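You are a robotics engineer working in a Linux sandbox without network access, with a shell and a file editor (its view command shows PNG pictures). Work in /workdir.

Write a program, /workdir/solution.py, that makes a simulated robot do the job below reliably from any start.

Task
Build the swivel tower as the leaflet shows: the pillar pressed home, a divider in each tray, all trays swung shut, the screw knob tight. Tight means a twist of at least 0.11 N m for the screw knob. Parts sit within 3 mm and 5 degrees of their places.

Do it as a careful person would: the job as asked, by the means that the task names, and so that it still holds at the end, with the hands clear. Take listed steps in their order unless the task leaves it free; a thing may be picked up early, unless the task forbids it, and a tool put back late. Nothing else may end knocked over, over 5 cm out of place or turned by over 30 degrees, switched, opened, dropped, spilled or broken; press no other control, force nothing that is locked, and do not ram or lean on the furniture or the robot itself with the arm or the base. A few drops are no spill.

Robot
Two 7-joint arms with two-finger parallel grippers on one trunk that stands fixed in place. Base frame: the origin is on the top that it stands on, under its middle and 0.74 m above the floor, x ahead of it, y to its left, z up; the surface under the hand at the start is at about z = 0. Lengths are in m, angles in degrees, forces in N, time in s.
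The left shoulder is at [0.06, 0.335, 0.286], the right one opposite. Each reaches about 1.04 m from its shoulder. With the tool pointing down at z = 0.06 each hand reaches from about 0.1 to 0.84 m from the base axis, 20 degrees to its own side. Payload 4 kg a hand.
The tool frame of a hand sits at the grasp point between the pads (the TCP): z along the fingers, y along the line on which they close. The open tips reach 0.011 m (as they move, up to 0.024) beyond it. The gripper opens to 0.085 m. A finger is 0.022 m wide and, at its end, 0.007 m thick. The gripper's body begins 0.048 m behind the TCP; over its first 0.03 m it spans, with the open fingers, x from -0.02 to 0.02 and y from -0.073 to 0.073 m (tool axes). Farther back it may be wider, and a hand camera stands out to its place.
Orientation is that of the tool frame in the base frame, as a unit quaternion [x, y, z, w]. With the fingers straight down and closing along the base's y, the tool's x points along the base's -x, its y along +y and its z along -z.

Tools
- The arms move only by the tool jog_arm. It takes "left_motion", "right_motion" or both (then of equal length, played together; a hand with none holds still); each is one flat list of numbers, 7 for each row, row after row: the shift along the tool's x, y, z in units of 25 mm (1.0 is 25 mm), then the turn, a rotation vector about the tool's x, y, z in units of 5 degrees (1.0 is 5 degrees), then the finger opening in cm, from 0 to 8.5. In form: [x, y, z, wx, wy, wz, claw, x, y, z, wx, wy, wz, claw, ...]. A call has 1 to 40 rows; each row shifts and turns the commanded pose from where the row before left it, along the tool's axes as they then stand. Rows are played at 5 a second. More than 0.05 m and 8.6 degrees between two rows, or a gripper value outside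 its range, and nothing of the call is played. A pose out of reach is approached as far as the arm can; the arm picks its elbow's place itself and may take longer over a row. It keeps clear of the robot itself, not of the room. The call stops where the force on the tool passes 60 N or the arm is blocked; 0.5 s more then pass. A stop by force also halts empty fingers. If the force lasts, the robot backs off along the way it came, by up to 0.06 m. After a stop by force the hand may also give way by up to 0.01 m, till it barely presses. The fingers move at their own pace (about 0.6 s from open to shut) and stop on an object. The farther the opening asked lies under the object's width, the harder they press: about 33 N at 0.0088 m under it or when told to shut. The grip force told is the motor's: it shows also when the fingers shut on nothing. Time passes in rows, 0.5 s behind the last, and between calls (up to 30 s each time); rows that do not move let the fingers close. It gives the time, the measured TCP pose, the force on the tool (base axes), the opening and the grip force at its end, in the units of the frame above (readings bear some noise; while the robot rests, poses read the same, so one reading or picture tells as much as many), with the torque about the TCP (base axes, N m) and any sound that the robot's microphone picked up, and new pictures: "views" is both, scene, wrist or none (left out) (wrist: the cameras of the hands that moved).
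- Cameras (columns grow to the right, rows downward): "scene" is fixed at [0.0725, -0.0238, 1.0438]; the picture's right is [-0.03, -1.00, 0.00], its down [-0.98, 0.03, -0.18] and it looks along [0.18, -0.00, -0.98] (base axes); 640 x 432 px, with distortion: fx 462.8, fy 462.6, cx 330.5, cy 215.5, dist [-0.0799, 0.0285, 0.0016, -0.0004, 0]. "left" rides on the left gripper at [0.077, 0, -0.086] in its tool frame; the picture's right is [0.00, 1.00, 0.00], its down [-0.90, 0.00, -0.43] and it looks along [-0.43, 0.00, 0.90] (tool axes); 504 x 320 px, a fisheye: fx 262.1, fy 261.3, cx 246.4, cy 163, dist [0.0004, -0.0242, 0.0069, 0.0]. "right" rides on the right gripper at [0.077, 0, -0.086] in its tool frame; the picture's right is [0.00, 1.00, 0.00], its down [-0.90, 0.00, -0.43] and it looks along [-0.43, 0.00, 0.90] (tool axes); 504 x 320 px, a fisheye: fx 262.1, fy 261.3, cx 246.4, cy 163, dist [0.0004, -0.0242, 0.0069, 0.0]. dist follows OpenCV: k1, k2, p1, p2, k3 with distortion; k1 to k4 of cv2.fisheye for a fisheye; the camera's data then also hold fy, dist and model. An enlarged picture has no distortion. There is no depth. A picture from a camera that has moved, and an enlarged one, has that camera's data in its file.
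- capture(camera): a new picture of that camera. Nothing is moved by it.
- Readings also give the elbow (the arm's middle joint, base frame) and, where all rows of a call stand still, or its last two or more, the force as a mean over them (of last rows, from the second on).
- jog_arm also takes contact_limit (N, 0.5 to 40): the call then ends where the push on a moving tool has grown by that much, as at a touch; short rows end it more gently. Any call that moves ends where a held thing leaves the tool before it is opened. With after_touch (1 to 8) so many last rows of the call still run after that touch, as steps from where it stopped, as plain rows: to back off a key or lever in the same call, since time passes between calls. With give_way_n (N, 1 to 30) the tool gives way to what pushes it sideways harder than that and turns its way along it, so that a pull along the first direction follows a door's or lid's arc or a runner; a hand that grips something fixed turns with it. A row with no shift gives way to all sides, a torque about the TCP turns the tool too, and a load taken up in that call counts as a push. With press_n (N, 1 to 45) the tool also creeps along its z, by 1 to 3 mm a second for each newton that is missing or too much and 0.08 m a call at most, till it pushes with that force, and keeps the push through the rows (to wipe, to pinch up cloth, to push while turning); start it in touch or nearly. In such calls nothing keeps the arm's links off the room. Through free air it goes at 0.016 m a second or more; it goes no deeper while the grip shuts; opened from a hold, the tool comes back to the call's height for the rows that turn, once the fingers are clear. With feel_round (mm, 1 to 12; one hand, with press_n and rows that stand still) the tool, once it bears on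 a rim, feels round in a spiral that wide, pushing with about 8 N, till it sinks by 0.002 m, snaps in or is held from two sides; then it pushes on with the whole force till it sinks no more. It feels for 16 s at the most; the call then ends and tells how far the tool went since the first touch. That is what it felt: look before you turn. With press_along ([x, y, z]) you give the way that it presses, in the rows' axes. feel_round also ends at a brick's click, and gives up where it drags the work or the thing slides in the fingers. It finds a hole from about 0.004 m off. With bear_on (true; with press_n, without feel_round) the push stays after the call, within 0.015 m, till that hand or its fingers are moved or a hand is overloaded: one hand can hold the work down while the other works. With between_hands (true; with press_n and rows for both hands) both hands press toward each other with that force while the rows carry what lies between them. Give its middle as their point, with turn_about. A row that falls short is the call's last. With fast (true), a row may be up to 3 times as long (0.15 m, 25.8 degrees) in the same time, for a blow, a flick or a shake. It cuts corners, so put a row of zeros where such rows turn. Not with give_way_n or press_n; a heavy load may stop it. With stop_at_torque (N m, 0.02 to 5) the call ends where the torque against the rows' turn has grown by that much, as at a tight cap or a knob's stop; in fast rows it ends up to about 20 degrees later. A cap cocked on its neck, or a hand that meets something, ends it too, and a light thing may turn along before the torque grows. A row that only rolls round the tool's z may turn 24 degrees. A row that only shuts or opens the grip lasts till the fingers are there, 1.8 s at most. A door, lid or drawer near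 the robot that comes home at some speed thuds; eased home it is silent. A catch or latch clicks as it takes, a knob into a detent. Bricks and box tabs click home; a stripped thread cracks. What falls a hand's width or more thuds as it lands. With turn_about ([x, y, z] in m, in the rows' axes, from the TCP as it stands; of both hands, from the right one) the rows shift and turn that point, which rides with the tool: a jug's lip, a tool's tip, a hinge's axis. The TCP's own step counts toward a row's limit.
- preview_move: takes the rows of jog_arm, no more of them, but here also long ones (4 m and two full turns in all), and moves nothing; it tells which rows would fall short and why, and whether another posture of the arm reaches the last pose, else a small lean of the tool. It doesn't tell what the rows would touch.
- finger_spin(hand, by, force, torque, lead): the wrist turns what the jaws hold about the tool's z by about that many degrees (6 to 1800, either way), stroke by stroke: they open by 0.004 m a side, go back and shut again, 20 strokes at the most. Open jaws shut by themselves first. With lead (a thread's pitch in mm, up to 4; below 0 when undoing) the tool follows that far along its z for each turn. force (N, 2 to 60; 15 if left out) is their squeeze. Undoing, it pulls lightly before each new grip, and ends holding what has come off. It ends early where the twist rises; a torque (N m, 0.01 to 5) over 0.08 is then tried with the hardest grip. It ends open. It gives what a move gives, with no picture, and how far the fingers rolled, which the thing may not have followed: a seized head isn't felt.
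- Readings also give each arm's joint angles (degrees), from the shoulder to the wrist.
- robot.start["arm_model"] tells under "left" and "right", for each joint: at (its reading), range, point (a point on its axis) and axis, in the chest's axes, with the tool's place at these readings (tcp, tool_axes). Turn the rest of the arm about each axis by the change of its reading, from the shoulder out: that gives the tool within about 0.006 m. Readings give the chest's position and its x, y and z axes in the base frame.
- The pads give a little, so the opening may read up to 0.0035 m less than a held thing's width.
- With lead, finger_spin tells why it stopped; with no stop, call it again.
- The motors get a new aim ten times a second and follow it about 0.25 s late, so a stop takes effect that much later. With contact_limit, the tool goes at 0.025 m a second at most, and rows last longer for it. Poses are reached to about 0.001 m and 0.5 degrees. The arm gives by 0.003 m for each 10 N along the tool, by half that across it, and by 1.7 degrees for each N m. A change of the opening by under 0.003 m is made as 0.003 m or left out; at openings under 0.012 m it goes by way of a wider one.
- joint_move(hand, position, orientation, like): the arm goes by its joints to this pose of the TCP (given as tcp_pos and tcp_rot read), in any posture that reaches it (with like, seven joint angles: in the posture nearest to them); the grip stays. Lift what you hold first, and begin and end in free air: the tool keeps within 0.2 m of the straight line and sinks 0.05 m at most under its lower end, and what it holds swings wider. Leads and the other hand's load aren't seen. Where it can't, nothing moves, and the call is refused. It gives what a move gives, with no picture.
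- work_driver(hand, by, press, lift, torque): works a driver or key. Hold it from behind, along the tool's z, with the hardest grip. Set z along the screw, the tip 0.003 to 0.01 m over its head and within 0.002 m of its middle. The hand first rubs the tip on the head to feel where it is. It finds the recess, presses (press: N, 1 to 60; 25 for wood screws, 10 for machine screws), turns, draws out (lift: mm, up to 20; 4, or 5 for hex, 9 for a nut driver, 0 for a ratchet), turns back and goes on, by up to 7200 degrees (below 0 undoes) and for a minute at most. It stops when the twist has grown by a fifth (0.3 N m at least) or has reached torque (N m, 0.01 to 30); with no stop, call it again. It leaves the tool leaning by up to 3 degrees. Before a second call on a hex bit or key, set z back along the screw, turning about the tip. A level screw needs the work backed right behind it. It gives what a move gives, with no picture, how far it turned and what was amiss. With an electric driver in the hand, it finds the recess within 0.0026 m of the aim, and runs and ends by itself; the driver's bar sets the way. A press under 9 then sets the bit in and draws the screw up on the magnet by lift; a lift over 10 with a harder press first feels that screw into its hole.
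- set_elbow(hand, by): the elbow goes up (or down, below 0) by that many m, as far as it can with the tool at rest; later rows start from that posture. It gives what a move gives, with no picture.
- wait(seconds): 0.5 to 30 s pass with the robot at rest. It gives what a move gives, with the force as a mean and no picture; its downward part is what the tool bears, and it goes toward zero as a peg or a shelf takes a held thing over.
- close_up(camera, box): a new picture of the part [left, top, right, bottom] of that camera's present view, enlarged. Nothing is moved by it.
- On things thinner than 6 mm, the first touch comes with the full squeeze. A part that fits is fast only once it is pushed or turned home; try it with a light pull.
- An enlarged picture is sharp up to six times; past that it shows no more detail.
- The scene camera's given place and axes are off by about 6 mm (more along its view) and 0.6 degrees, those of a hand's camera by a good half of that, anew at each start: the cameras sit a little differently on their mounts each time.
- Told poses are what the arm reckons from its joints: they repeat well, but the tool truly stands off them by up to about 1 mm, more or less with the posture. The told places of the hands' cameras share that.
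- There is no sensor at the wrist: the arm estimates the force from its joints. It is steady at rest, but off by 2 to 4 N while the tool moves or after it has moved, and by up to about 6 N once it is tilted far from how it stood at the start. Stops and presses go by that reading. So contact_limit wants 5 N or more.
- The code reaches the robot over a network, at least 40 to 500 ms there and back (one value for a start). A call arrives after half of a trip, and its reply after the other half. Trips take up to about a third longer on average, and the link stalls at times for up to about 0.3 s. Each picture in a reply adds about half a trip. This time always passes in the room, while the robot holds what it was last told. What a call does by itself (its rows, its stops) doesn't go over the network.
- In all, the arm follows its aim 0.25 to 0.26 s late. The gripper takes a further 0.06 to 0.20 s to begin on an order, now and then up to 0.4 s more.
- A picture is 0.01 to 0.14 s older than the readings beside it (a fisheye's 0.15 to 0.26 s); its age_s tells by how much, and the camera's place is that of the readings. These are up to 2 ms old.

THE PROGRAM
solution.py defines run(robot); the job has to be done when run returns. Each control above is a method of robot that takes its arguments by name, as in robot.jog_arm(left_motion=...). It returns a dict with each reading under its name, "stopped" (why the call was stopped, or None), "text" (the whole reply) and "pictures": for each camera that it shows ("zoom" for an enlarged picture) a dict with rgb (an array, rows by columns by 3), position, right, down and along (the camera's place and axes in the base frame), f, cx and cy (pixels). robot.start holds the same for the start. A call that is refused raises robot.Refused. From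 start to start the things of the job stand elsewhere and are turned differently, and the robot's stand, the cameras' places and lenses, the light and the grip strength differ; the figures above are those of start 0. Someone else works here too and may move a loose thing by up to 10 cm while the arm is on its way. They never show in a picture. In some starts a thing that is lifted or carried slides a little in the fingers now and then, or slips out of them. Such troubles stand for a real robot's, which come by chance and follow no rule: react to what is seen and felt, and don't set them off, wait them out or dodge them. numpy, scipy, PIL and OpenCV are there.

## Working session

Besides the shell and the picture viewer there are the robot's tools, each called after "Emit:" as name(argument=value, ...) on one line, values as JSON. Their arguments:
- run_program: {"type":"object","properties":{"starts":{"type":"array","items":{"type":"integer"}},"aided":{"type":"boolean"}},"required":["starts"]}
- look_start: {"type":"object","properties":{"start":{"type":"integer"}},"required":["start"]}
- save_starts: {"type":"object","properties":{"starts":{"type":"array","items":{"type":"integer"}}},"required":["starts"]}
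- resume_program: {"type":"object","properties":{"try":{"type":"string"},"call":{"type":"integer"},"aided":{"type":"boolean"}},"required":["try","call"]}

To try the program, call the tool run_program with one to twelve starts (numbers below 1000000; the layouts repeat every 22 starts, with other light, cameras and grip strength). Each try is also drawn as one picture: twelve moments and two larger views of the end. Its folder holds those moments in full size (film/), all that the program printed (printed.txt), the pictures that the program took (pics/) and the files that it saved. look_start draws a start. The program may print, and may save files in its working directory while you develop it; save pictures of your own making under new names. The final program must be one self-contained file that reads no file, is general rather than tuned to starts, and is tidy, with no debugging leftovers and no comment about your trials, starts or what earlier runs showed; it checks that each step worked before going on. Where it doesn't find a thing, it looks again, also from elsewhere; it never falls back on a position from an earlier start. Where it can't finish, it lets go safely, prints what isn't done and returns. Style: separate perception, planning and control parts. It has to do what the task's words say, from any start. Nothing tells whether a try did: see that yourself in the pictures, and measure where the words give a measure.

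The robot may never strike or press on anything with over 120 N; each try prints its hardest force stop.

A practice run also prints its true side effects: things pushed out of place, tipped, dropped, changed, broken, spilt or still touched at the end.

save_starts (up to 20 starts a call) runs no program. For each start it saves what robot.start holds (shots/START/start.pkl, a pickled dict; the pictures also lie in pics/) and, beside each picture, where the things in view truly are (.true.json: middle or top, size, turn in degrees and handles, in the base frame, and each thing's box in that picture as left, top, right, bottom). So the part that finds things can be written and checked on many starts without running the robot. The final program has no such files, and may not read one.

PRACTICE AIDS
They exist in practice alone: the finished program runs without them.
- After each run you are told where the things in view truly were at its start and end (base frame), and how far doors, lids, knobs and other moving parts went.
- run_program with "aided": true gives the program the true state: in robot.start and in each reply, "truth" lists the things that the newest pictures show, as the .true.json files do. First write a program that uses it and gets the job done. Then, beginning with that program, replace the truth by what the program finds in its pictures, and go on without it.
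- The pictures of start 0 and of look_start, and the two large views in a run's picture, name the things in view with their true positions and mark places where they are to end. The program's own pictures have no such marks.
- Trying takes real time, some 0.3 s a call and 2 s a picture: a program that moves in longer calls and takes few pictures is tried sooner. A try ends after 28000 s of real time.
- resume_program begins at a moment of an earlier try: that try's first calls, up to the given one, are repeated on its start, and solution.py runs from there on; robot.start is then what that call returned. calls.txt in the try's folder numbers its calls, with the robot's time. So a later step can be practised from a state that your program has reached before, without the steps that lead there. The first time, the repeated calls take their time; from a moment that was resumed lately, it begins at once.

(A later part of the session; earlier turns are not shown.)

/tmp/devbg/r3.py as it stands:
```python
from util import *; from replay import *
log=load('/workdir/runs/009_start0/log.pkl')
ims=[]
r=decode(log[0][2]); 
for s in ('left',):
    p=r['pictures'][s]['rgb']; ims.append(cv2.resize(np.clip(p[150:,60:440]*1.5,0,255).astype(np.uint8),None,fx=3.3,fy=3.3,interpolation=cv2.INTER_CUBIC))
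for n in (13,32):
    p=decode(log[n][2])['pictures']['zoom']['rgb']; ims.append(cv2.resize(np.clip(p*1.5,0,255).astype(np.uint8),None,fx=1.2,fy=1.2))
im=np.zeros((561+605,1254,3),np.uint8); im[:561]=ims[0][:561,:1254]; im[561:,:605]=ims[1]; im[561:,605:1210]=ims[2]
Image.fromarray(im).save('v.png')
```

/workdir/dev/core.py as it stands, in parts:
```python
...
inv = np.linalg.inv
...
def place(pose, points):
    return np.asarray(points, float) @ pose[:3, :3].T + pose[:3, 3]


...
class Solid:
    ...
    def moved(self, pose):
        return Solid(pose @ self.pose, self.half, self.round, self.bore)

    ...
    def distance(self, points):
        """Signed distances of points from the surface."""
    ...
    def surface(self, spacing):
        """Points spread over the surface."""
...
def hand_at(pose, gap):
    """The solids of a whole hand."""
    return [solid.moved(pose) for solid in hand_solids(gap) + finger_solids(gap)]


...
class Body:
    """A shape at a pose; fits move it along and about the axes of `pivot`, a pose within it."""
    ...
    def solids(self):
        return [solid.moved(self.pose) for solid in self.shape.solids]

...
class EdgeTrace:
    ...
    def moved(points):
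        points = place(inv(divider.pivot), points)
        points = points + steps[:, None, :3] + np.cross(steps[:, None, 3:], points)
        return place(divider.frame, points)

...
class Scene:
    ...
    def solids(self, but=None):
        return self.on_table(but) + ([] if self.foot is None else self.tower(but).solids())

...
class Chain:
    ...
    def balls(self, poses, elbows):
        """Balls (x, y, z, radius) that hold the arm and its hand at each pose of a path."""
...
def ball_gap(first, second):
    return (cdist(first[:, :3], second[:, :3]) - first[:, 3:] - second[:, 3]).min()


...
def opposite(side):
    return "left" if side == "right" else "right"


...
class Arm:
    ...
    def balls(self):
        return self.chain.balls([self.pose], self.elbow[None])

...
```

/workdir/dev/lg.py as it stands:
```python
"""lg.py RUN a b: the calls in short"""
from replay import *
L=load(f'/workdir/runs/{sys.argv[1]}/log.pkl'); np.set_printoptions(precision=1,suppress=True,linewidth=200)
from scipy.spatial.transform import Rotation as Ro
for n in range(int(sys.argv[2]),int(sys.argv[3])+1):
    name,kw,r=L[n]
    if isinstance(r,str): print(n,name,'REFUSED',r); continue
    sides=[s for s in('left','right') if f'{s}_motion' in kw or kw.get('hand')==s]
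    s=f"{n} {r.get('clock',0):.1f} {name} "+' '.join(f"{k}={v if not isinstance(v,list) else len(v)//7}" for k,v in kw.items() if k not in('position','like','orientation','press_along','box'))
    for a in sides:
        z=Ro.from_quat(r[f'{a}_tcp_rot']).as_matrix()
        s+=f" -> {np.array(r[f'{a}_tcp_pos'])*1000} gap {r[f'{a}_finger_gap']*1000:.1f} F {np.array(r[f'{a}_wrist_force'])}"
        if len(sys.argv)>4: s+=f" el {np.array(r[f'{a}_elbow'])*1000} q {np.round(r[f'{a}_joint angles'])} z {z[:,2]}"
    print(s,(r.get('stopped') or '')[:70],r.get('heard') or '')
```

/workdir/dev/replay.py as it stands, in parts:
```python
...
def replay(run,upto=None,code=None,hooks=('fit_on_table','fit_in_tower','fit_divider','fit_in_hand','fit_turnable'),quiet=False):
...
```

Emit:
run_program(starts=[110,111,112,113,114,115,116,117,118,119,120,121])

```text
start 110: the program ran to its end; ended at 751 s after 376 calls; force stops 0; side effects: none; picture: runs/037_start110/film.png
truly, at the start (base frame, m): tower foot middle [0.259, -0.058, 0.076], turned 17.0 degrees; blue round tray middle [0.276, -0.271, 0.012], turned -22.0 degrees; white divider middle [0.48, -0.233, 0.018], turned 0.0 degrees; green round tray middle [0.207, 0.213, 0.012], turned -80.0 degrees; white divider middle [0.48, -0.259, 0.018], turned 0.0 degrees; yellow round tray middle [0.396, -0.148, 0.012], turned -1.0 degrees; white divider middle [0.48, -0.285, 0.018], turned 0.0 degrees; orange round tray middle [0.266, 0.096, 0.012], turned -78.0 degrees; white divider middle [0.48, -0.311, 0.018], turned 0.0 degrees; red round tray middle [0.449, 0.125, 0.012], turned 102.0 degrees; white divider middle [0.48, -0.337, 0.018], turned 0.0 degrees; tower lid middle [0.419, -0.006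, 0.012], turned -77.0 degrees; white pillar middle [0.475, -0.13, 0.068], turned -90.0 degrees; screw knob middle [0.379, -0.297, 0.011], turned 85.0 degrees; leaflet middle [0.639, -0.09, 0.133], turned -90.0 degrees; jute twine reel middle [0.395, 0.215, 0.022], turned -90.0 degrees
truly, at the end (base frame, m): tower foot middle [0.253, -0.06, 0.076], turned 9.0 degrees; blue round tray middle [0.259, -0.062, 0.027], turned 9.0 degrees; green round tray middle [0.259, -0.062, 0.051], turned 9.0 degrees; yellow round tray middle [0.259, -0.062, 0.075], turned 9.0 degrees; orange round tray middle [0.259, -0.061, 0.099], turned 8.0 degrees; white divider middle [0.258, -0.068, 0.1], turned 8.0 degrees; red round tray middle [0.259, -0.061, 0.123], turned 8.0 degrees; white divider middle [0.258, -0.068, 0.124], turned 8.0 degrees; tower lid middle [0.249, -0.059, 0.148], turned 8.0 degrees; white pillar middle [0.211, -0.076, 0.08], turned -66.0 degrees; screw knob middle [0.252, -0.017, 0.154], turned 141.0 degrees; jute twine reel middle [0.395, 0.215, 0.022], turned -90.0 degrees; big cardboard bundle middle [0.465, 0.47, 0.018], turned -90.0 degrees; leaflet middle [0.639, -0.09, 0.133], turned -90.0 degrees; black thread reel middle [0.225, -0.39, 0.017], turned -90.0 degrees
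yellow tray: the fingers met something on their way
[2179 0 0] [2235 3 -5] The tower is built.

start 111: the program ran to its end; ended at 718 s after 394 calls; force stops 0; side effects: none; picture: runs/037_start111/film.png
truly, at the start (base frame, m): tower foot middle [0.169, -0.089, 0.076], turned -13.0 degrees; blue round tray middle [0.208, -0.273, 0.012], turned -140.0 degrees; white divider middle [0.48, -0.233, 0.018], turned 0.0 degrees; green round tray middle [0.285, 0.225, 0.012], turned -158.0 degrees; white divider middle [0.48, -0.259, 0.018], turned 0.0 degrees; yellow round tray middle [0.35, -0.309, 0.012], turned -165.0 degrees; white divider middle [0.48, -0.285, 0.018], turned 0.0 degrees; orange round tray middle [0.17, 0.063, 0.012], turned -81.0 degrees; white divider middle [0.48, -0.311, 0.018], turned 0.0 degrees; red round tray middle [0.447, 0.108, 0.012], turned -108.0 degrees; white divider middle [0.48, -0.337, 0.018], turned 0.0 degrees; tower lid middle [0.463, -0.041, 0.012], turned -92.0 degrees; white pillar middle [0.475, -0.13, 0.068], turned -90.0 degrees; screw knob middle [0.371, -0.14, 0.011], turned 10.0 degrees; jute twine reel middle [0.395, 0.215, 0.022], turned -90.0 degrees; sloping panel middle [0.355, -0.437, 0.043], turned -90.0 degrees
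truly, at the end (base frame, m): tower foot middle [0.171, -0.087, 0.076], turned -15.0 degrees; blue round tray middle [0.176, -0.091, 0.027], turned -15.0 degrees; green round tray middle [0.176, -0.091, 0.051], turned -15.0 degrees; yellow round tray middle [0.176, -0.091, 0.075], turned -15.0 degrees; orange round tray middle [0.176, -0.091, 0.099], turned -15.0 degrees; red round tray middle [0.176, -0.091, 0.123], turned -14.0 degrees; tower lid middle [0.168, -0.084, 0.148], turned -14.0 degrees; white pillar middle [0.127, -0.085, 0.08], turned -45.0 degrees; screw knob middle [0.187, -0.047, 0.154], turned 25.0 degrees; sloping panel middle [0.355, -0.471, 0.043], turned -90.0 degrees; sloping panel middle [0.355, -0.437, 0.043], turned -90.0 degrees; sloping panel middle [0.355, -0.505, 0.043], turned -90.0 degrees; sloping panel middle [0.355, -0.539, 0.043], turned -90.0 degrees; yellow pot lid middle [0.49, -0.448, 0.013], turned -90.0 degrees; orange pot lid middle [0.49, -0.528, 0.013], turned -90.0 degrees; black thread reel middle [0.225, -0.39, 0.017], turned -90.0 degrees
[2166 0 -1] [2235 1 0] [2263 1 -2] [2277 1 0] The tower is built.

start 112: the program ran to its end; ended at 732 s after 387 calls; force stops 0; side effects: none; picture: runs/037_start112/film.png
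truly, at the start (base frame, m): tower foot middle [0.193, 0.019, 0.076], turned 37.0 degrees; blue round tray middle [0.206, -0.16, 0.012], turned -154.0 degrees; white divider middle [0.48, -0.133, 0.018], turned 0.0 degrees; green round tray middle [0.249, 0.329, 0.012], turned 61.0 degrees; white divider middle [0.48, -0.159, 0.018], turned 0.0 degrees; yellow round tray middle [0.335, -0.188, 0.012], turned -165.0 degrees; white divider middle [0.48, -0.185, 0.018], turned 0.0 degrees; orange round tray middle [0.245, 0.193, 0.012], turned -69.0 degrees; white divider middle [0.48, -0.211, 0.018], turned 0.0 degrees; red round tray middle [0.391, 0.219, 0.012], turned 88.0 degrees; white divider middle [0.48, -0.237, 0.018], turned 0.0 degrees; tower lid middle [0.435, 0.101, 0.012], turned -87.0 degrees; white pillar middle [0.475, -0.03, 0.068], turned -90.0 degrees; screw knob middle [0.332, 0.011, 0.011], turned -168.0 degrees; jute twine reel middle [0.395, 0.315, 0.022], turned -90.0 degrees; leaflet middle [0.645, 0.028, 0.133], turned -90.0 degrees
truly, at the end (base frame, m): tower foot middle [0.182, 0.031, 0.076], turned 19.0 degrees; blue round tray middle [0.188, 0.031, 0.027], turned 19.0 degrees; green round tray middle [0.189, 0.03, 0.051], turned 19.0 degrees; yellow round tray middle [0.189, 0.03, 0.075], turned 19.0 degrees; white divider middle [0.192, 0.024, 0.076], turned -161.0 degrees; orange round tray middle [0.189, 0.03, 0.099], turned 19.0 degrees; white divider middle [0.191, 0.024, 0.1], turned 19.0 degrees; red round tray middle [0.189, 0.03, 0.123], turned 19.0 degrees; white divider middle [0.19, 0.023, 0.124], turned 19.0 degrees; tower lid middle [0.179, 0.032, 0.148], turned 19.0 degrees; white pillar middle [0.144, 0.009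, 0.08], turned -71.0 degrees; screw knob middle [0.174, 0.074, 0.154], turned -163.0 degrees; big cardboard bundle middle [0.465, 0.57, 0.018], turned -90.0 degrees; jute twine reel middle [0.395, 0.315, 0.022], turned -90.0 degrees; black thread reel middle [0.225, -0.29, 0.017], turned -90.0 degrees
divider of the green tray: it met something above its place
[2179 0 -0] [2235 1 0] [2249 1 -0] [2263 1 -0] The tower is built.

start 113: the program ran to its end; ended at 873 s after 453 calls; force stops 0; side effects: none; picture: runs/037_start113/film.png
truly, at the start (base frame, m): tower foot middle [0.262, -0.054, 0.076], turned 74.0 degrees; blue round tray middle [0.186, -0.24, 0.012], turned 156.0 degrees; white divider middle [0.48, -0.233, 0.018], turned 0.0 degrees; green round tray middle [0.261, 0.223, 0.012], turned -100.0 degrees; white divider middle [0.48, -0.259, 0.018], turned 0.0 degrees; yellow round tray middle [0.35, -0.295, 0.012], turned 79.0 degrees; white divider middle [0.48, -0.285, 0.018], turned 0.0 degrees; orange round tray middle [0.248, 0.105, 0.012], turned -84.0 degrees; white divider middle [0.48, -0.311, 0.018], turned 0.0 degrees; red round tray middle [0.462, 0.104, 0.012], turned -92.0 degrees; white divider middle [0.48, -0.337, 0.018], turned 0.0 degrees; tower lid middle [0.414, -0.014, 0.012], turned -87.0 degrees; white pillar middle [0.475, -0.13, 0.068], turned -90.0 degrees; screw knob middle [0.574, -0.347, 0.011], turned -66.0 degrees; jute twine reel middle [0.395, 0.215, 0.022], turned -90.0 degrees; leaflet middle [0.644, -0.088, 0.133], turned -90.0 degrees
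truly, at the end (base frame, m): tower foot middle [0.255, -0.06, 0.076], turned 62.0 degrees; blue round tray middle [0.26, -0.056, 0.027], turned 61.0 degrees; green round tray middle [0.26, -0.056, 0.051], turned 61.0 degrees; yellow round tray middle [0.261, -0.056, 0.075], turned 62.0 degrees; orange round tray middle [0.261, -0.056, 0.099], turned 62.0 degrees; white divider middle [0.266, -0.06, 0.1], turned 62.0 degrees; red round tray middle [0.261, -0.056, 0.123], turned 62.0 degrees; white divider middle [0.266, -0.06, 0.124], turned 62.0 degrees; tower lid middle [0.251, -0.062, 0.148], turned 62.0 degrees; white pillar middle [0.242, -0.102, 0.08], turned -119.0 degrees; screw knob middle [0.22, -0.034, 0.154], turned 161.0 degrees; jute twine reel middle [0.395, 0.215, 0.022], turned -90.0 degrees; big cardboard bundle middle [0.465, 0.47, 0.018], turned -90.0 degrees; black thread reel middle [0.225, -0.39, 0.017], turned -90.0 degrees
[2179 0 1] [2235 1 -1] [2249 1 -3] [2262 1 -1] The tower is built.

start 114: the program ran to its end; ended at 701 s after 380 calls; force stops 0; side effects: none; picture: runs/037_start114/film.png
truly, at the start (base frame, m): tower foot middle [0.206, -0.118, 0.076], turned -79.0 degrees; blue round tray middle [0.029, -0.191, 0.012], turned 8.0 degrees; white divider middle [0.43, -0.283, 0.018], turned 0.0 degrees; green round tray middle [0.053, 0.129, 0.012], turned -84.0 degrees; white divider middle [0.43, -0.309, 0.018], turned 0.0 degrees; yellow round tray middle [0.232, -0.299, 0.012], turned -139.0 degrees; white divider middle [0.43, -0.335, 0.018], turned 0.0 degrees; orange round tray middle [0.206, 0.03, 0.012], turned 106.0 degrees; white divider middle [0.43, -0.361, 0.018], turned 0.0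 degrees; red round tray middle [0.376, 0.076, 0.012], turned -90.0 degrees; white divider middle [0.43, -0.387, 0.018], turned 0.0 degrees; tower lid middle [0.403, -0.076, 0.012], turned 103.0 degrees; white pillar middle [0.425, -0.18, 0.068], turned -90.0 degrees; screw knob middle [0.36, -0.247, 0.011], turned 98.0 degrees; yellow pot lid middle [0.44, -0.498, 0.013], turned -90.0 degrees; sloping panel middle [0.305, -0.487, 0.043], turned -90.0 degrees
truly, at the end (base frame, m): tower foot middle [0.209, -0.113, 0.076], turned -83.0 degrees; blue round tray middle [0.207, -0.119, 0.027], turned -83.0 degrees; green round tray middle [0.207, -0.119, 0.051], turned -83.0 degrees; yellow round tray middle [0.206, -0.119, 0.075], turned -83.0 degrees; orange round tray middle [0.206, -0.119, 0.099], turned -83.0 degrees; red round tray middle [0.206, -0.119, 0.123], turned -83.0 degrees; tower lid middle [0.211, -0.109, 0.148], turned -84.0 degrees; white pillar middle [0.194, -0.071, 0.08], turned -114.0 degrees; screw knob middle [0.252, -0.114, 0.154], turned -151.0 degrees; leaflet middle [0.589, -0.14, 0.133], turned -90.0 degrees; jute twine reel middle [0.345, 0.165, 0.022], turned -90.0 degrees; black thread reel middle [0.175, -0.44, 0.017], turned -90.0 degrees; grooved base middle [0.25, -0.75, 0.008], turned -90.0 degrees; sloping panel middle [0.305, -0.487, 0.043], turned -90.0 degrees
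[2180 0 0] [2250 1 -0] [2264 1 0] [2278 1 1] The tower is built.

start 115: the program ran to its end; ended at 622 s after 379 calls; force stops 0; side effects: none; picture: runs/037_start115/film.png
truly, at the start (base frame, m): tower foot middle [0.298, 0.027, 0.076], turned -98.0 degrees; blue round tray middle [0.175, -0.141, 0.012], turned -101.0 degrees; white divider middle [0.48, -0.133, 0.018], turned 0.0 degrees; green round tray middle [0.215, 0.33, 0.012], turned -7.0 degrees; white divider middle [0.48, -0.159, 0.018], turned 0.0 degrees; yellow round tray middle [0.333, -0.188, 0.012], turned -142.0 degrees; white divider middle [0.48, -0.185, 0.018], turned 0.0 degrees; orange round tray middle [0.229, 0.173, 0.012], turned -83.0 degrees; white divider middle [0.48, -0.211, 0.018], turned 0.0 degrees; red round tray middle [0.414, 0.194, 0.012], turned -96.0 degrees; white divider middle [0.48, -0.237, 0.018], turned 0.0 degrees; tower lid middle [0.457, 0.068, 0.012], turned -100.0 degrees; white pillar middle [0.475, -0.03, 0.068], turned -90.0 degrees; screw knob middle [0.161, 0.057, 0.011], turned -24.0 degrees; leaflet middle [0.639, 0.01, 0.133], turned -90.0 degrees; jute twine reel middle [0.395, 0.315, 0.022], turned -90.0 degrees
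truly, at the end (base frame, m): tower foot middle [0.3, 0.026, 0.076], turned -99.0 degrees; blue round tray middle [0.297, 0.02, 0.027], turned -99.0 degrees; green round tray middle [0.297, 0.02, 0.051], turned -99.0 degrees; yellow round tray middle [0.297, 0.02, 0.075], turned -99.0 degrees; white divider middle [0.291, 0.021, 0.076], turned 81.0 degrees; orange round tray middle [0.297, 0.02, 0.099], turned -99.0 degrees; red round tray middle [0.297, 0.02, 0.123], turned -99.0 degrees; tower lid middle [0.303, 0.028, 0.148], turned -98.0 degrees; white pillar middle [0.298, 0.07, 0.08], turned -98.0 degrees; screw knob middle [0.342, 0.014, 0.154], turned 14.0 degrees; leaflet middle [0.639, 0.01, 0.133], turned -90.0 degrees; big cardboard bundle middle [0.465, 0.57, 0.018], turned -90.0 degrees; jute twine reel middle [0.395, 0.315, 0.022], turned -90.0 degrees; black thread reel middle [0.225, -0.29, 0.017], turned -90.0 degrees; sloping panel middle [0.355, -0.337, 0.043], turned -90.0 degrees; sloping panel middle [0.355, -0.371, 0.043], turned -90.0 degrees
[2179 0 -0] [2234 1 0] [2248 1 -0] [2261 1 -0] The tower is built.

start 116: the program ran to its end; ended at 759 s after 426 calls; force stops 0; side effects: none; picture: runs/037_start116/film.png
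truly, at the start (base frame, m): tower foot middle [0.31, 0.252, 0.076], turned -92.0 degrees; blue round tray middle [0.184, 0.1, 0.012], turned 32.0 degrees; white divider middle [0.48, 0.067, 0.018], turned 0.0 degrees; green round tray middle [0.299, 0.47, 0.012], turned 180.0 degrees; white divider middle [0.48, 0.041, 0.018], turned 0.0 degrees; yellow round tray middle [0.344, 0.101, 0.012], turned -146.0 degrees; white divider middle [0.48, 0.015, 0.018], turned 0.0 degrees; orange round tray middle [0.157, 0.424, 0.012], turned -177.0 degrees; white divider middle [0.48, -0.011, 0.018], turned 0.0 degrees; red round tray middle [0.418, 0.404, 0.012], turned 98.0 degrees; white divider middle [0.48, -0.037, 0.018], turned 0.0 degrees; tower lid middle [0.446, 0.281, 0.012], turned -90.0 degrees; white pillar middle [0.475, 0.17, 0.068], turned -90.0 degrees; screw knob middle [0.182, 0.308, 0.011], turned -176.0 degrees; jute twine reel middle [0.395, 0.515, 0.022], turned -90.0 degrees; sloping panel middle [0.355, -0.137, 0.043], turned -90.0 degrees
truly, at the end (base frame, m): tower foot middle [0.312, 0.254, 0.076], turned -100.0 degrees; blue round tray middle [0.309, 0.248, 0.027], turned -101.0 degrees; green round tray middle [0.309, 0.248, 0.051], turned -101.0 degrees; yellow round tray middle [0.309, 0.248, 0.075], turned -101.0 degrees; orange round tray middle [0.309, 0.248, 0.099], turned -101.0 degrees; red round tray middle [0.309, 0.248, 0.123], turned -101.0 degrees; tower lid middle [0.315, 0.256, 0.148], turned -100.0 degrees; white pillar middle [0.311, 0.298, 0.08], turned -86.0 degrees; screw knob middle [0.354, 0.24, 0.154], turned -36.0 degrees; tall slotted panel middle [0.504, -0.4, 0.037], turned -90.0 degrees; medium slotted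 panel middle [0.47, -0.4, 0.03], turned -90.0 degrees; low slotted panel middle [0.436, -0.4, 0.023], turned -90.0 degrees; sloping panel middle [0.355, -0.239, 0.043], turned -90.0 degrees; leaflet middle [0.639, -0.4, 0.133], turned -90.0 degrees; sloping panel middle [0.355, -0.205, 0.043], turned -90.0 degrees; orange pot lid middle [0.49, -0.228, 0.013], turned -90.0 degrees
green tray: the left arm has no free way
lid: it met something above its place
[2181 0 -0] [2236 1 -2] [2251 1 -0] [2264 1 -1] The tower is built.

start 117: the program ran to its end; ended at 748 s after 423 calls; force stops 0; side effects: none; picture: runs/037_start117/film.png
truly, at the start (base frame, m): tower foot middle [0.24, -0.056, 0.076], turned 93.0 degrees; blue round tray middle [0.255, -0.21, 0.012], turned -177.0 degrees; white divider middle [0.48, -0.233, 0.018], turned 0.0 degrees; green round tray middle [0.168, 0.214, 0.012], turned 66.0 degrees; white divider middle [0.48, -0.259, 0.018], turned 0.0 degrees; yellow round tray middle [0.372, -0.171, 0.012], turned 4.0 degrees; white divider middle [0.48, -0.285, 0.018], turned 0.0 degrees; orange round tray middle [0.188, 0.081, 0.012], turned 70.0 degrees; white divider middle [0.48, -0.311, 0.018], turned 0.0 degrees; red round tray middle [0.432, 0.133, 0.012], turned -86.0 degrees; white divider middle [0.48, -0.337, 0.018], turned 0.0 degrees; tower lid middle [0.392, 0.0, 0.012], turned -110.0 degrees; white pillar middle [0.475, -0.13, 0.068], turned -90.0 degrees; screw knob middle [0.361, -0.277, 0.011], turned -109.0 degrees; jute twine reel middle [0.395, 0.215, 0.022], turned -90.0 degrees; leaflet middle [0.639, -0.09, 0.133], turned -90.0 degrees
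truly, at the end (base frame, m): tower foot middle [0.235, -0.067, 0.076], turned 85.0 degrees; blue round tray middle [0.239, -0.061, 0.027], turned 85.0 degrees; green round tray middle [0.239, -0.061, 0.051], turned 85.0 degrees; yellow round tray middle [0.239, -0.061, 0.075], turned 85.0 degrees; orange round tray middle [0.239, -0.061, 0.099], turned 85.0 degrees; red round tray middle [0.239, -0.061, 0.123], turned 85.0 degrees; tower lid middle [0.233, -0.07, 0.148], turned 85.0 degrees; white pillar middle [0.24, -0.111, 0.08], turned -110.0 degrees; screw knob middle [0.193, -0.057, 0.154], turned 69.0 degrees; grooved base middle [0.3, -0.7, 0.008], turned -90.0 degrees; red pot lid middle [0.22, -0.5, 0.013], turned -90.0 degrees; sloping panel middle [0.355, -0.539, 0.043], turned -90.0 degrees; jute twine reel middle [0.395, 0.215, 0.022], turned -90.0 degrees; black thread reel middle [0.225, -0.39, 0.017], turned -90.0 degrees; sloping panel middle [0.355, -0.505, 0.043], turned -90.0 degrees; low slotted panel middle [0.436, -0.7, 0.023], turned -90.0 degrees
blue tray: its sleeve caught on the rod
blue tray: its sleeve caught on the rod
red tray: its sleeve caught on the rod
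[2194 0 -1] [2249 3 -14] The tower is built.

start 118: the program ran to its end; ended at 806 s after 456 calls; force stops 0; side effects: none; picture: runs/037_start118/film.png
truly, at the start (base frame, m): tower foot middle [0.189, -0.108, 0.076], turned 2.0 degrees; blue round tray middle [0.217, -0.262, 0.012], turned -66.0 degrees; white divider middle [0.48, -0.233, 0.018], turned 0.0 degrees; green round tray middle [0.16, 0.229, 0.012], turned -82.0 degrees; white divider middle [0.48, -0.259, 0.018], turned 0.0 degrees; yellow round tray middle [0.369, -0.314, 0.012], turned -10.0 degrees; white divider middle [0.48, -0.285, 0.018], turned 0.0 degrees; orange round tray middle [0.294, 0.073, 0.012], turned -87.0 degrees; white divider middle [0.48, -0.311, 0.018], turned 0.0 degrees; red round tray middle [0.462, 0.119, 0.012], turned 119.0 degrees; white divider middle [0.48, -0.337, 0.018], turned 0.0 degrees; tower lid middle [0.365, -0.117, 0.012], turned -5.0 degrees; white pillar middle [0.475, -0.13, 0.068], turned -90.0 degrees; screw knob middle [0.642, -0.365, 0.011], turned 84.0 degrees; jute twine reel middle [0.395, 0.215, 0.022], turned -90.0 degrees; leaflet middle [0.639, -0.09, 0.133], turned -90.0 degrees
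truly, at the end (base frame, m): tower foot middle [0.184, -0.107, 0.076], turned 0.0 degrees; blue round tray middle [0.19, -0.11, 0.027], turned -1.0 degrees; green round tray middle [0.19, -0.11, 0.051], turned -1.0 degrees; yellow round tray middle [0.19, -0.11, 0.075], turned 0.0 degrees; orange round tray middle [0.19, -0.11, 0.099], turned 0.0 degrees; red round tray middle [0.19, -0.11, 0.123], turned 0.0 degrees; white divider middle [0.189, -0.117, 0.124], turned 0.0 degrees; tower lid middle [0.181, -0.104, 0.148], turned 0.0 degrees; white pillar middle [0.141, -0.116, 0.08], turned -121.0 degrees; screw knob middle [0.19, -0.064, 0.154], turned -17.0 degrees; big cardboard bundle middle [0.465, 0.47, 0.018], turned -90.0 degrees; jute twine reel middle [0.395, 0.215, 0.022], turned -90.0 degrees; black thread reel middle [0.225, -0.39, 0.017], turned -90.0 degrees
divider of the blue tray: the left arm fell short: stopped in row 3 (left hand): the held thing left the tool; the commanded pose is now the measured one
green tray: the fingers closed to 0.0 mm
divider of the red tray: the right arm fell short: stopped in row 4 (right hand): the held thing left the tool; the commanded pose is now the measured one
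[2167 0 -0] [2222 1 0] [2236 1 -2] [2249 1 -2] The tower is built.

start 119: the program ran to its end; ended at 716 s after 359 calls; force stops 0; side effects: none; picture: runs/037_start119/film.png
truly, at the start (base frame, m): tower foot middle [0.279, -0.303, 0.076], turned 13.0 degrees; blue round tray middle [0.094, -0.457, 0.012], turned -33.0 degrees; white divider middle [0.48, -0.433, 0.018], turned 0.0 degrees; green round tray middle [0.26, 0.029, 0.012], turned -176.0 degrees; white divider middle [0.48, -0.459, 0.018], turned 0.0 degrees; yellow round tray middle [0.354, -0.466, 0.012], turned -172.0 degrees; white divider middle [0.48, -0.485, 0.018], turned 0.0 degrees; orange round tray middle [0.213, -0.141, 0.012], turned -93.0 degrees; white divider middle [0.48, -0.511, 0.018], turned 0.0 degrees; red round tray middle [0.482, -0.089, 0.012], turned 175.0 degrees; white divider middle [0.48, -0.537, 0.018], turned 0.0 degrees; tower lid middle [0.44, -0.225, 0.012], turned -100.0 degrees; white pillar middle [0.475, -0.33, 0.068], turned -90.0 degrees; screw knob middle [0.229, -0.492, 0.011], turned 90.0 degrees; jute twine reel middle [0.395, 0.015, 0.022], turned -90.0 degrees; leaflet middle [0.643, -0.248, 0.133], turned -90.0 degrees
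truly, at the end (base frame, m): tower foot middle [0.273, -0.304, 0.076], turned -1.0 degrees; blue round tray middle [0.278, -0.306, 0.027], turned -1.0 degrees; green round tray middle [0.278, -0.306, 0.051], turned -1.0 degrees; yellow round tray middle [0.278, -0.306, 0.075], turned -1.0 degrees; orange round tray middle [0.278, -0.306, 0.099], turned -1.0 degrees; red round tray middle [0.278, -0.306, 0.123], turned -1.0 degrees; tower lid middle [0.269, -0.302, 0.148], turned -1.0 degrees; white pillar middle [0.229, -0.313, 0.08], turned 164.0 degrees; screw knob middle [0.279, -0.261, 0.154], turned -45.0 degrees; sloping panel middle [0.355, -0.637, 0.043], turned -90.0 degrees; sloping panel middle [0.355, -0.671, 0.043], turned -90.0 degrees; yellow pot lid middle [0.49, -0.648, 0.013], turned -90.0 degrees; jute twine reel middle [0.395, 0.015, 0.022], turned -90.0 degrees; sloping panel middle [0.355, -0.705, 0.043], turned -90.0 degrees; black thread reel middle [0.225, -0.59, 0.017], turned -90.0 degrees; leaflet middle [0.643, -0.248, 0.133], turned -90.0 degrees
[2179 3 -10] The tower is built.

start 120: the program ran to its end; ended at 697 s after 387 calls; force stops 0; side effects: none; picture: runs/037_start120/film.png
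truly, at the start (base frame, m): tower foot middle [0.236, -0.008, 0.076], turned -77.0 degrees; blue round tray middle [0.067, -0.183, 0.012], turned -48.0 degrees; white divider middle [0.43, -0.183, 0.018], turned 0.0 degrees; green round tray middle [0.183, 0.285, 0.012], turned -100.0 degrees; white divider middle [0.43, -0.209, 0.018], turned 0.0 degrees; yellow round tray middle [0.258, -0.155, 0.012], turned 76.0 degrees; white divider middle [0.43, -0.235, 0.018], turned 0.0 degrees; orange round tray middle [0.216, 0.151, 0.012], turned -90.0 degrees; white divider middle [0.43, -0.261, 0.018], turned 0.0 degrees; red round tray middle [0.365, 0.182, 0.012], turned -83.0 degrees; white divider middle [0.43, -0.287, 0.018], turned 0.0 degrees; tower lid middle [0.404, 0.046, 0.012], turned -76.0 degrees; white pillar middle [0.425, -0.08, 0.068], turned -90.0 degrees; screw knob middle [0.179, -0.262, 0.011], turned 13.0 degrees; leaflet middle [0.585, -0.055, 0.133], turned -89.0 degrees; jute twine reel middle [0.345, 0.265, 0.022], turned -90.0 degrees
truly, at the end (base frame, m): tower foot middle [0.24, -0.001, 0.076], turned -86.0 degrees; blue round tray middle [0.237, -0.007, 0.027], turned -86.0 degrees; green round tray middle [0.237, -0.007, 0.051], turned -86.0 degrees; yellow round tray middle [0.237, -0.007, 0.075], turned -86.0 degrees; orange round tray middle [0.237, -0.007, 0.099], turned -86.0 degrees; red round tray middle [0.237, -0.007, 0.123], turned -86.0 degrees; tower lid middle [0.241, 0.002, 0.148], turned -86.0 degrees; white pillar middle [0.228, 0.041, 0.08], turned -116.0 degrees; screw knob middle [0.283, -0.004, 0.154], turned 48.0 degrees; grooved base middle [0.25, -0.65, 0.008], turned -90.0 degrees; low slotted panel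 middle [0.386, -0.65, 0.023], turned -90.0 degrees; medium slotted panel middle [0.42, -0.65, 0.03], turned -90.0 degrees; sloping panel middle [0.305, -0.489, 0.043], turned -90.0 degrees; leaflet middle [0.585, -0.055, 0.133], turned -89.0 degrees; tall slotted panel middle [0.454, -0.65, 0.037], turned -90.0 degrees; sloping panel middle [0.305, -0.455, 0.043], turned -90.0 degrees
[2165 0 -1] [2220 1 1] [2234 1 0] [2247 3 -8] The tower is built.

start 121: the program ran to its end; ended at 916 s after 467 calls; force stops 0; side effects: none; picture: runs/037_start121/film.png
truly, at the start (base frame, m): tower foot middle [0.225, 0.252, 0.076], turned 166.0 degrees; blue round tray middle [0.164, 0.055, 0.012], turned 141.0 degrees; white divider middle [0.48, 0.067, 0.018], turned 0.0 degrees; green round tray middle [0.248, 0.524, 0.012], turned -90.0 degrees; white divider middle [0.48, 0.041, 0.018], turned 0.0 degrees; yellow round tray middle [0.337, 0.047, 0.012], turned -158.0 degrees; white divider middle [0.48, 0.015, 0.018], turned 0.0 degrees; orange round tray middle [0.21, 0.412, 0.012], turned -82.0 degrees; white divider middle [0.48, -0.011, 0.018], turned 0.0 degrees; red round tray middle [0.391, 0.423, 0.012], turned 70.0 degrees; white divider middle [0.48, -0.037, 0.018], turned 0.0 degrees; tower lid middle [0.4, 0.275, 0.012], turned -78.0 degrees; white pillar middle [0.475, 0.17, 0.068], turned -90.0 degrees; screw knob middle [0.36, 0.157, 0.011], turned 95.0 degrees; sloping panel middle [0.355, -0.137, 0.043], turned -90.0 degrees; jute twine reel middle [0.395, 0.515, 0.022], turned -90.0 degrees
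truly, at the end (base frame, m): tower foot middle [0.226, 0.248, 0.076], turned 167.0 degrees; blue round tray middle [0.221, 0.252, 0.027], turned 167.0 degrees; green round tray middle [0.221, 0.252, 0.051], turned 167.0 degrees; yellow round tray middle [0.221, 0.252, 0.075], turned 167.0 degrees; orange round tray middle [0.221, 0.252, 0.099], turned 167.0 degrees; white divider middle [0.223, 0.258, 0.124], turned -13.0 degrees; red round tray middle [0.221, 0.252, 0.123], turned 167.0 degrees; tower lid middle [0.229, 0.245, 0.148], turned 167.0 degrees; white pillar middle [0.27, 0.247, 0.08], turned -73.0 degrees; screw knob middle [0.211, 0.207, 0.154], turned 171.0 degrees; black thread reel middle [0.225, -0.09, 0.017], turned -90.0 degrees; jute twine reel middle [0.395, 0.515, 0.022], turned -90.0 degrees; sloping panel middle [0.355, -0.137, 0.043], turned -90.0 degrees
orange tray: it stuck on the rod
orange tray: its place is out of reach with this grip
divider of the orange tray: the right arm fell short: stopped in row 6 (right hand): the held thing left the tool; the commanded pose is now the measured one
[2110 0 0] [2180 1 -0] [2192 1 -0] [2202 1 -1] The tower is built.
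```

```bash
cd /workdir/dev; cat r3.py | head -50; python3 tr.py 037_start121 2>&1 | cut -c1-170 | grep -n "orange" | head; python3 tr.py 037_start117 2>&1 | cut -c1-170 | grep  "blue tray\|red tray" | head -30;  python3 tr.py 037_start116 2>&1 | cut -c1-170 | grep  "lid\|green tray" | head -30
```

```text
"""r3.py RUN calls: the pictures of those calls with the tower and the held part as believed just after"""
from util import *; from replay import *; import replay as R
run=sys.argv[1]; calls=eval(sys.argv[2]); ims=[]; st={}
mod=R.module; F=R.Fake
def module(path):
    m=mod(path); v0=m.Arm.view; i0=m.Job.__init__
    def init(s,r): i0(s,r); st['job']=s
    def view(s,p):
        v=v0(s,p); st['v']=(st['job'].robot.n,v); return v
    m.Arm.view=view; m.Job.__init__=init; st['m']=m
    return m
class Fake(F):
    def __getattr__(s,name):
        f=F.__getattr__(s,name)
        def call(**kw):
            if s.n in calls and st['v'][0]==s.n:
                job=st['job']; v=st['v'][1]; B=[job.scene.tower()]+([job.hold.body] if job.hold else [])+list(job.scene.loose.values())
                v=copy.copy(v); ims.append(overlay(v,B,[],scale=1.25,crop=None,label=f'n{s.n}'))
                print(s.n,'foot',(job.scene.foot[:3,3]/MM).round(1),round(yaw_of(job.scene.foot),1),{k[:6]:(round(yaw_of(b.pose),1),(b.pose[:3,3]/MM).round(1).tolist()) for k,b in list(job.scene.built.items())[-1:]},job.hold and (step_between(job.hold.grip.pose,job.hold.tool)/in_metres([1]*6)).round(1))
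            return f(**kw)
        return call
R.module=module; R.Fake=Fake
replay(run,max(calls)+1,quiet=True,hooks=())
save(ims,int(sys.argv[3]) if len(sys.argv)>3 else 3)
26:[168] plan orange tray left direct True cost 2.9 lean 24
28:[185] orange tray: it stuck on the rod
30:[193] orange tray: its place is out of reach with this grip
31:[197] plan orange tray right direct True cost 0.4 lean 0
33:[219] note orange tray (223,259,87) y168 t0 built True
34:[219] plan divider of the orange tray right direct True cost 1.4 lean 0
36:[228] divider of the orange tray: the right arm fell short: stopped in row 6 (right hand): the held thing left the tool; the commanded pose is now the measured one
39:[244] note divider of the orange tray (393,73,2) y176 t90 built False
40:[244] plan divider of the orange tray right direct True cost 1.3 lean 6
42:[263] note divider of the orange tray (224,259,90) y-12 t0 built True
[9] survey ['(249,-49,-0) y93 t0', 'stand (475,-130,-0) y-0 t0', 'rack (480,-285,0) y-0 t0', 'pillar (475,-130,4) y-0 t0', 'he blue tray (480,-233,8) y-0 t0', 'e green tr
[29] plan blue tray left direct True cost 1.1 lean 0
[47] blue tray: its sleeve caught on the rod
[57] blue tray: its sleeve caught on the rod
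[65] plan blue tray right direct True cost 0.4 lean 0
[89] note blue tray (244,-47,16) y99 t0 built True
[89] plan divider of the blue tray left direct True cost 2.8 lean 6
[108] note divider of the blue tray (245,-48,18) y-82 t0 built True
[234] plan red tray left direct True cost 0.3 lean 0
[248] red tray: its sleeve caught on the rod
[264] note red tray (243,-48,112) y99 t0 built True
[264] plan divider of the red tray right direct True cost 0.1 lean 0
[284] note divider of the red tray (243,-48,115) y98 t0 built True
[9] survey ['(301,246,-0) y-92 t0', 'stand (475,170,0) y0 t0', 'rack (480,15,0) y-0 t0', 'pillar (475,170,4) y0 t0', 'he blue tray (480,67,8) y-0 t0', 'e green tray (480,
[72] plan green tray left direct True cost 3.7 lean 35
[87] green tray: the left arm has no free way
[104] note green tray (300,248,39) y-93 t0 built True
[104] plan divider of the green tray right direct True cost 1.7 lean 17
[124] note divider of the green tray (302,249,42) y87 t0 built True
[257] plan lid left direct True cost 0.3 lean 0
[271] lid: it met something above its place
[285] note lid (300,247,135) y-95 t1 built True
```

```bash
cd /workdir/dev; python3 lg.py 037_start121 180 188 | cut -c1-200; python3 lg.py 037_start117 40 58 | cut -c1-200; python3 r3.py 037_start117 "[43,46,53,56]" 2; cp v.png v1.png; cat > hit.py <<'EOF'
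"""hit.py RUN n: which parts of hand/arm/load are nearest to which things after call n"""
from util import *; from replay import *
run,n=sys.argv[1],int(sys.argv[2])
m,job,robot,ev=replay(run,n,hooks=(),quiet=True)
arm=job.hold.arm if job.hold else job.working; sc=job.scene
H=m.hand_at(arm.pose,arm.gap)
things={**{k:[s.moved(sc.foot) for s in b.solids()] for k,b in sc.built.items()},'foot':m.Body(m.FOOT,sc.foot).solids(),'robot':job.planner.robot,'bench':job.planner.bench,**{k:b.solids() for k,b in sc.loose.items()}}
R=[]
for i,h in enumerate(H):
    P=h.surface(0.002)
    for k,S in things.items():
        for j,s in enumerate(S):
            d=s.distance(P); R.append((round(d.min()*1000,1),'hand',i,k,j,(place(inv(arm.pose),P[d.argmin()])*1000).round()))
for r in sorted(R,key=lambda r:r[0])[:6]: print(r)
print(np.degrees(arm.joints).round(), np.degrees(arm.chain.limits).round().tolist())
o=job.arms[m.opposite(arm.side)]; print('other',m.ball_gap(arm.balls(),o.balls()))
EOF
python3 hit.py 037_start121 185
```

```text
180 0.0 close_up camera=left  
181 339.8 jog_arm left_motion=2 -> [194.7 232.5 187.4] gap 4.8 F [-0.5  0.5 -0.6]  
182 340.9 jog_arm left_motion=2 -> [194.8 232.4 187.5] gap 4.8 F [-0.5  0.4 -0.7]  
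183 343.7 jog_arm left_motion=10 contact_limit=7 -> [195.4 231.2 159.5] gap 4.8 F [1.  1.4 0.8]  
184 0.0 close_up camera=left  
185 347.0 jog_arm left_motion=8 contact_limit=7 -> [194.7 231.4 127.6] gap 4.8 F [ 0.4 -1.3  0.8] stopped in row 8 (left hand): the force on the tool changed by as much 
186 348.3 jog_arm left_motion=2 -> [195.2 230.5 127.5] gap 4.8 F [ 0.  -0.5 -0.3]  
187 350.3 jog_arm left_motion=6 contact_limit=7 -> [195.6 230.8 157.5] gap 4.8 F [-1.4  0.5 -0.8]  
188 351.9 jog_arm left_motion=4 -> [195.4 230.9 208.8] gap 4.8 F [-1.   1.1  0.1]  
40 78.6 jog_arm left_motion=3 -> [ 221.7 -182.5   81.1] gap 3.9 F [-0.9  1.1  0.1]  
41 82.2 jog_arm left_motion=14 -> [351.7 -19.5 210.9] gap 3.9 F [-1.5  0.2 -0.5]  
42 0.0 capture camera=left  
43 84.2 jog_arm left_motion=5 -> [269.3 -15.9 195.7] gap 3.6 F [-0.7  0.1  0.2]  
44 0.0 close_up camera=left  
45 85.9 jog_arm left_motion=2 -> [265.7 -11.5 194.2] gap 3.6 F [-2.2  0.1  0. ]  
46 88.6 jog_arm left_motion=10 contact_limit=7 -> [265.8 -11.5 165.2] gap 4.8 F [-0.9  2.7  1.5]  
47 0.0 close_up camera=left  
48 90.2 jog_arm left_motion=2 -> [265.8 -11.8 165. ] gap 3.9 F [-1.5  2.3 -0.5]  
49 92.1 jog_arm left_motion=6 contact_limit=7 -> [265.8 -11.6 194.6] gap 3.6 F [-0.6  0.9 -0.5]  
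50 93.1 jog_arm left_motion=2 -> [265.8 -11.7 215. ] gap 3.6 F [-1.5  0.5 -0.7]  
51 94.5 jog_arm left_motion=3 -> [308.3 -87.9 214.4] gap 3.6 F [-1.   1.7  0.2]  
52 0.0 capture camera=left  
53 96.5 jog_arm left_motion=5 -> [264.3 -14.6 199.8] gap 3.6 F [-0.8  1.8 -0.3]  
54 0.0 close_up camera=left  
55 98.2 jog_arm left_motion=2 -> [260.1  -9.5 195.6] gap 3.6 F [-0.8  0.4 -0.2]  
56 100.8 jog_arm left_motion=10 contact_limit=7 -> [259.3  -9.  166.6] gap 4.8 F [-0.6  3.2  3.7]  
57 0.0 close_up camera=left  
58 102.5 jog_arm left_motion=2 -> [259.3  -9.2 166.7] gap 4.8 F [-0.7  3.   3.1]  
(np.float64(-2.6), 'hand', 5, 'foot', 2, array([ 18.,   5., -28.]))
(np.float64(-1.9), 'hand', 5, 'foot', 1, array([ 19.,   6., -20.]))
(np.float64(3.7), 'hand', 8, 'foot', 1, array([ 19.,  -4., -20.]))
(np.float64(4.5), 'hand', 12, 'foot', 1, array([ 11.,   4., -20.]))
(np.float64(4.7), 'hand', 6, 'foot', 1, array([ 13.,  11., -21.]))
(np.float64(5.8), 'hand', 8, 'foot', 2, array([ 20.,  -4., -22.]))
[ 19.  21. -25. 131.  10.  54.  -6.] [[-175.0, 175.0], [-126.0, 126.0], [-175.0, 175.0], [2.0, 145.0], [-110.0, 110.0], [-117.0, 117.0], [-175.0, 175.0]]
other 0.2556914397668124Traceback (most recent call last):
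  File "/workdir/dev/r3.py", line 24, in <module>
    save(ims,int(sys.argv[3]) if len(sys.argv)>3 else 3)
    ~~~~^^^^^^^^^^^^^^^^^^^^^^^^^^^^^^^^^^^^^^^^^^^^^^^^
  File "/workdir/dev/util.py", line 5, in save
    def save(ims,cols=3,f='/workdir/dev/v.png'): Image.fromarray(mont(ims,cols)).save(f)
                                                                 ~~~~^^^^^^^^^^
  File "/workdir/dev/mont.py", line 4, in mont
    h=max(i.shape[0] for i in ims); w=max(i.shape[1] for i in ims)
ValueError: max() iterable argument is empty
```

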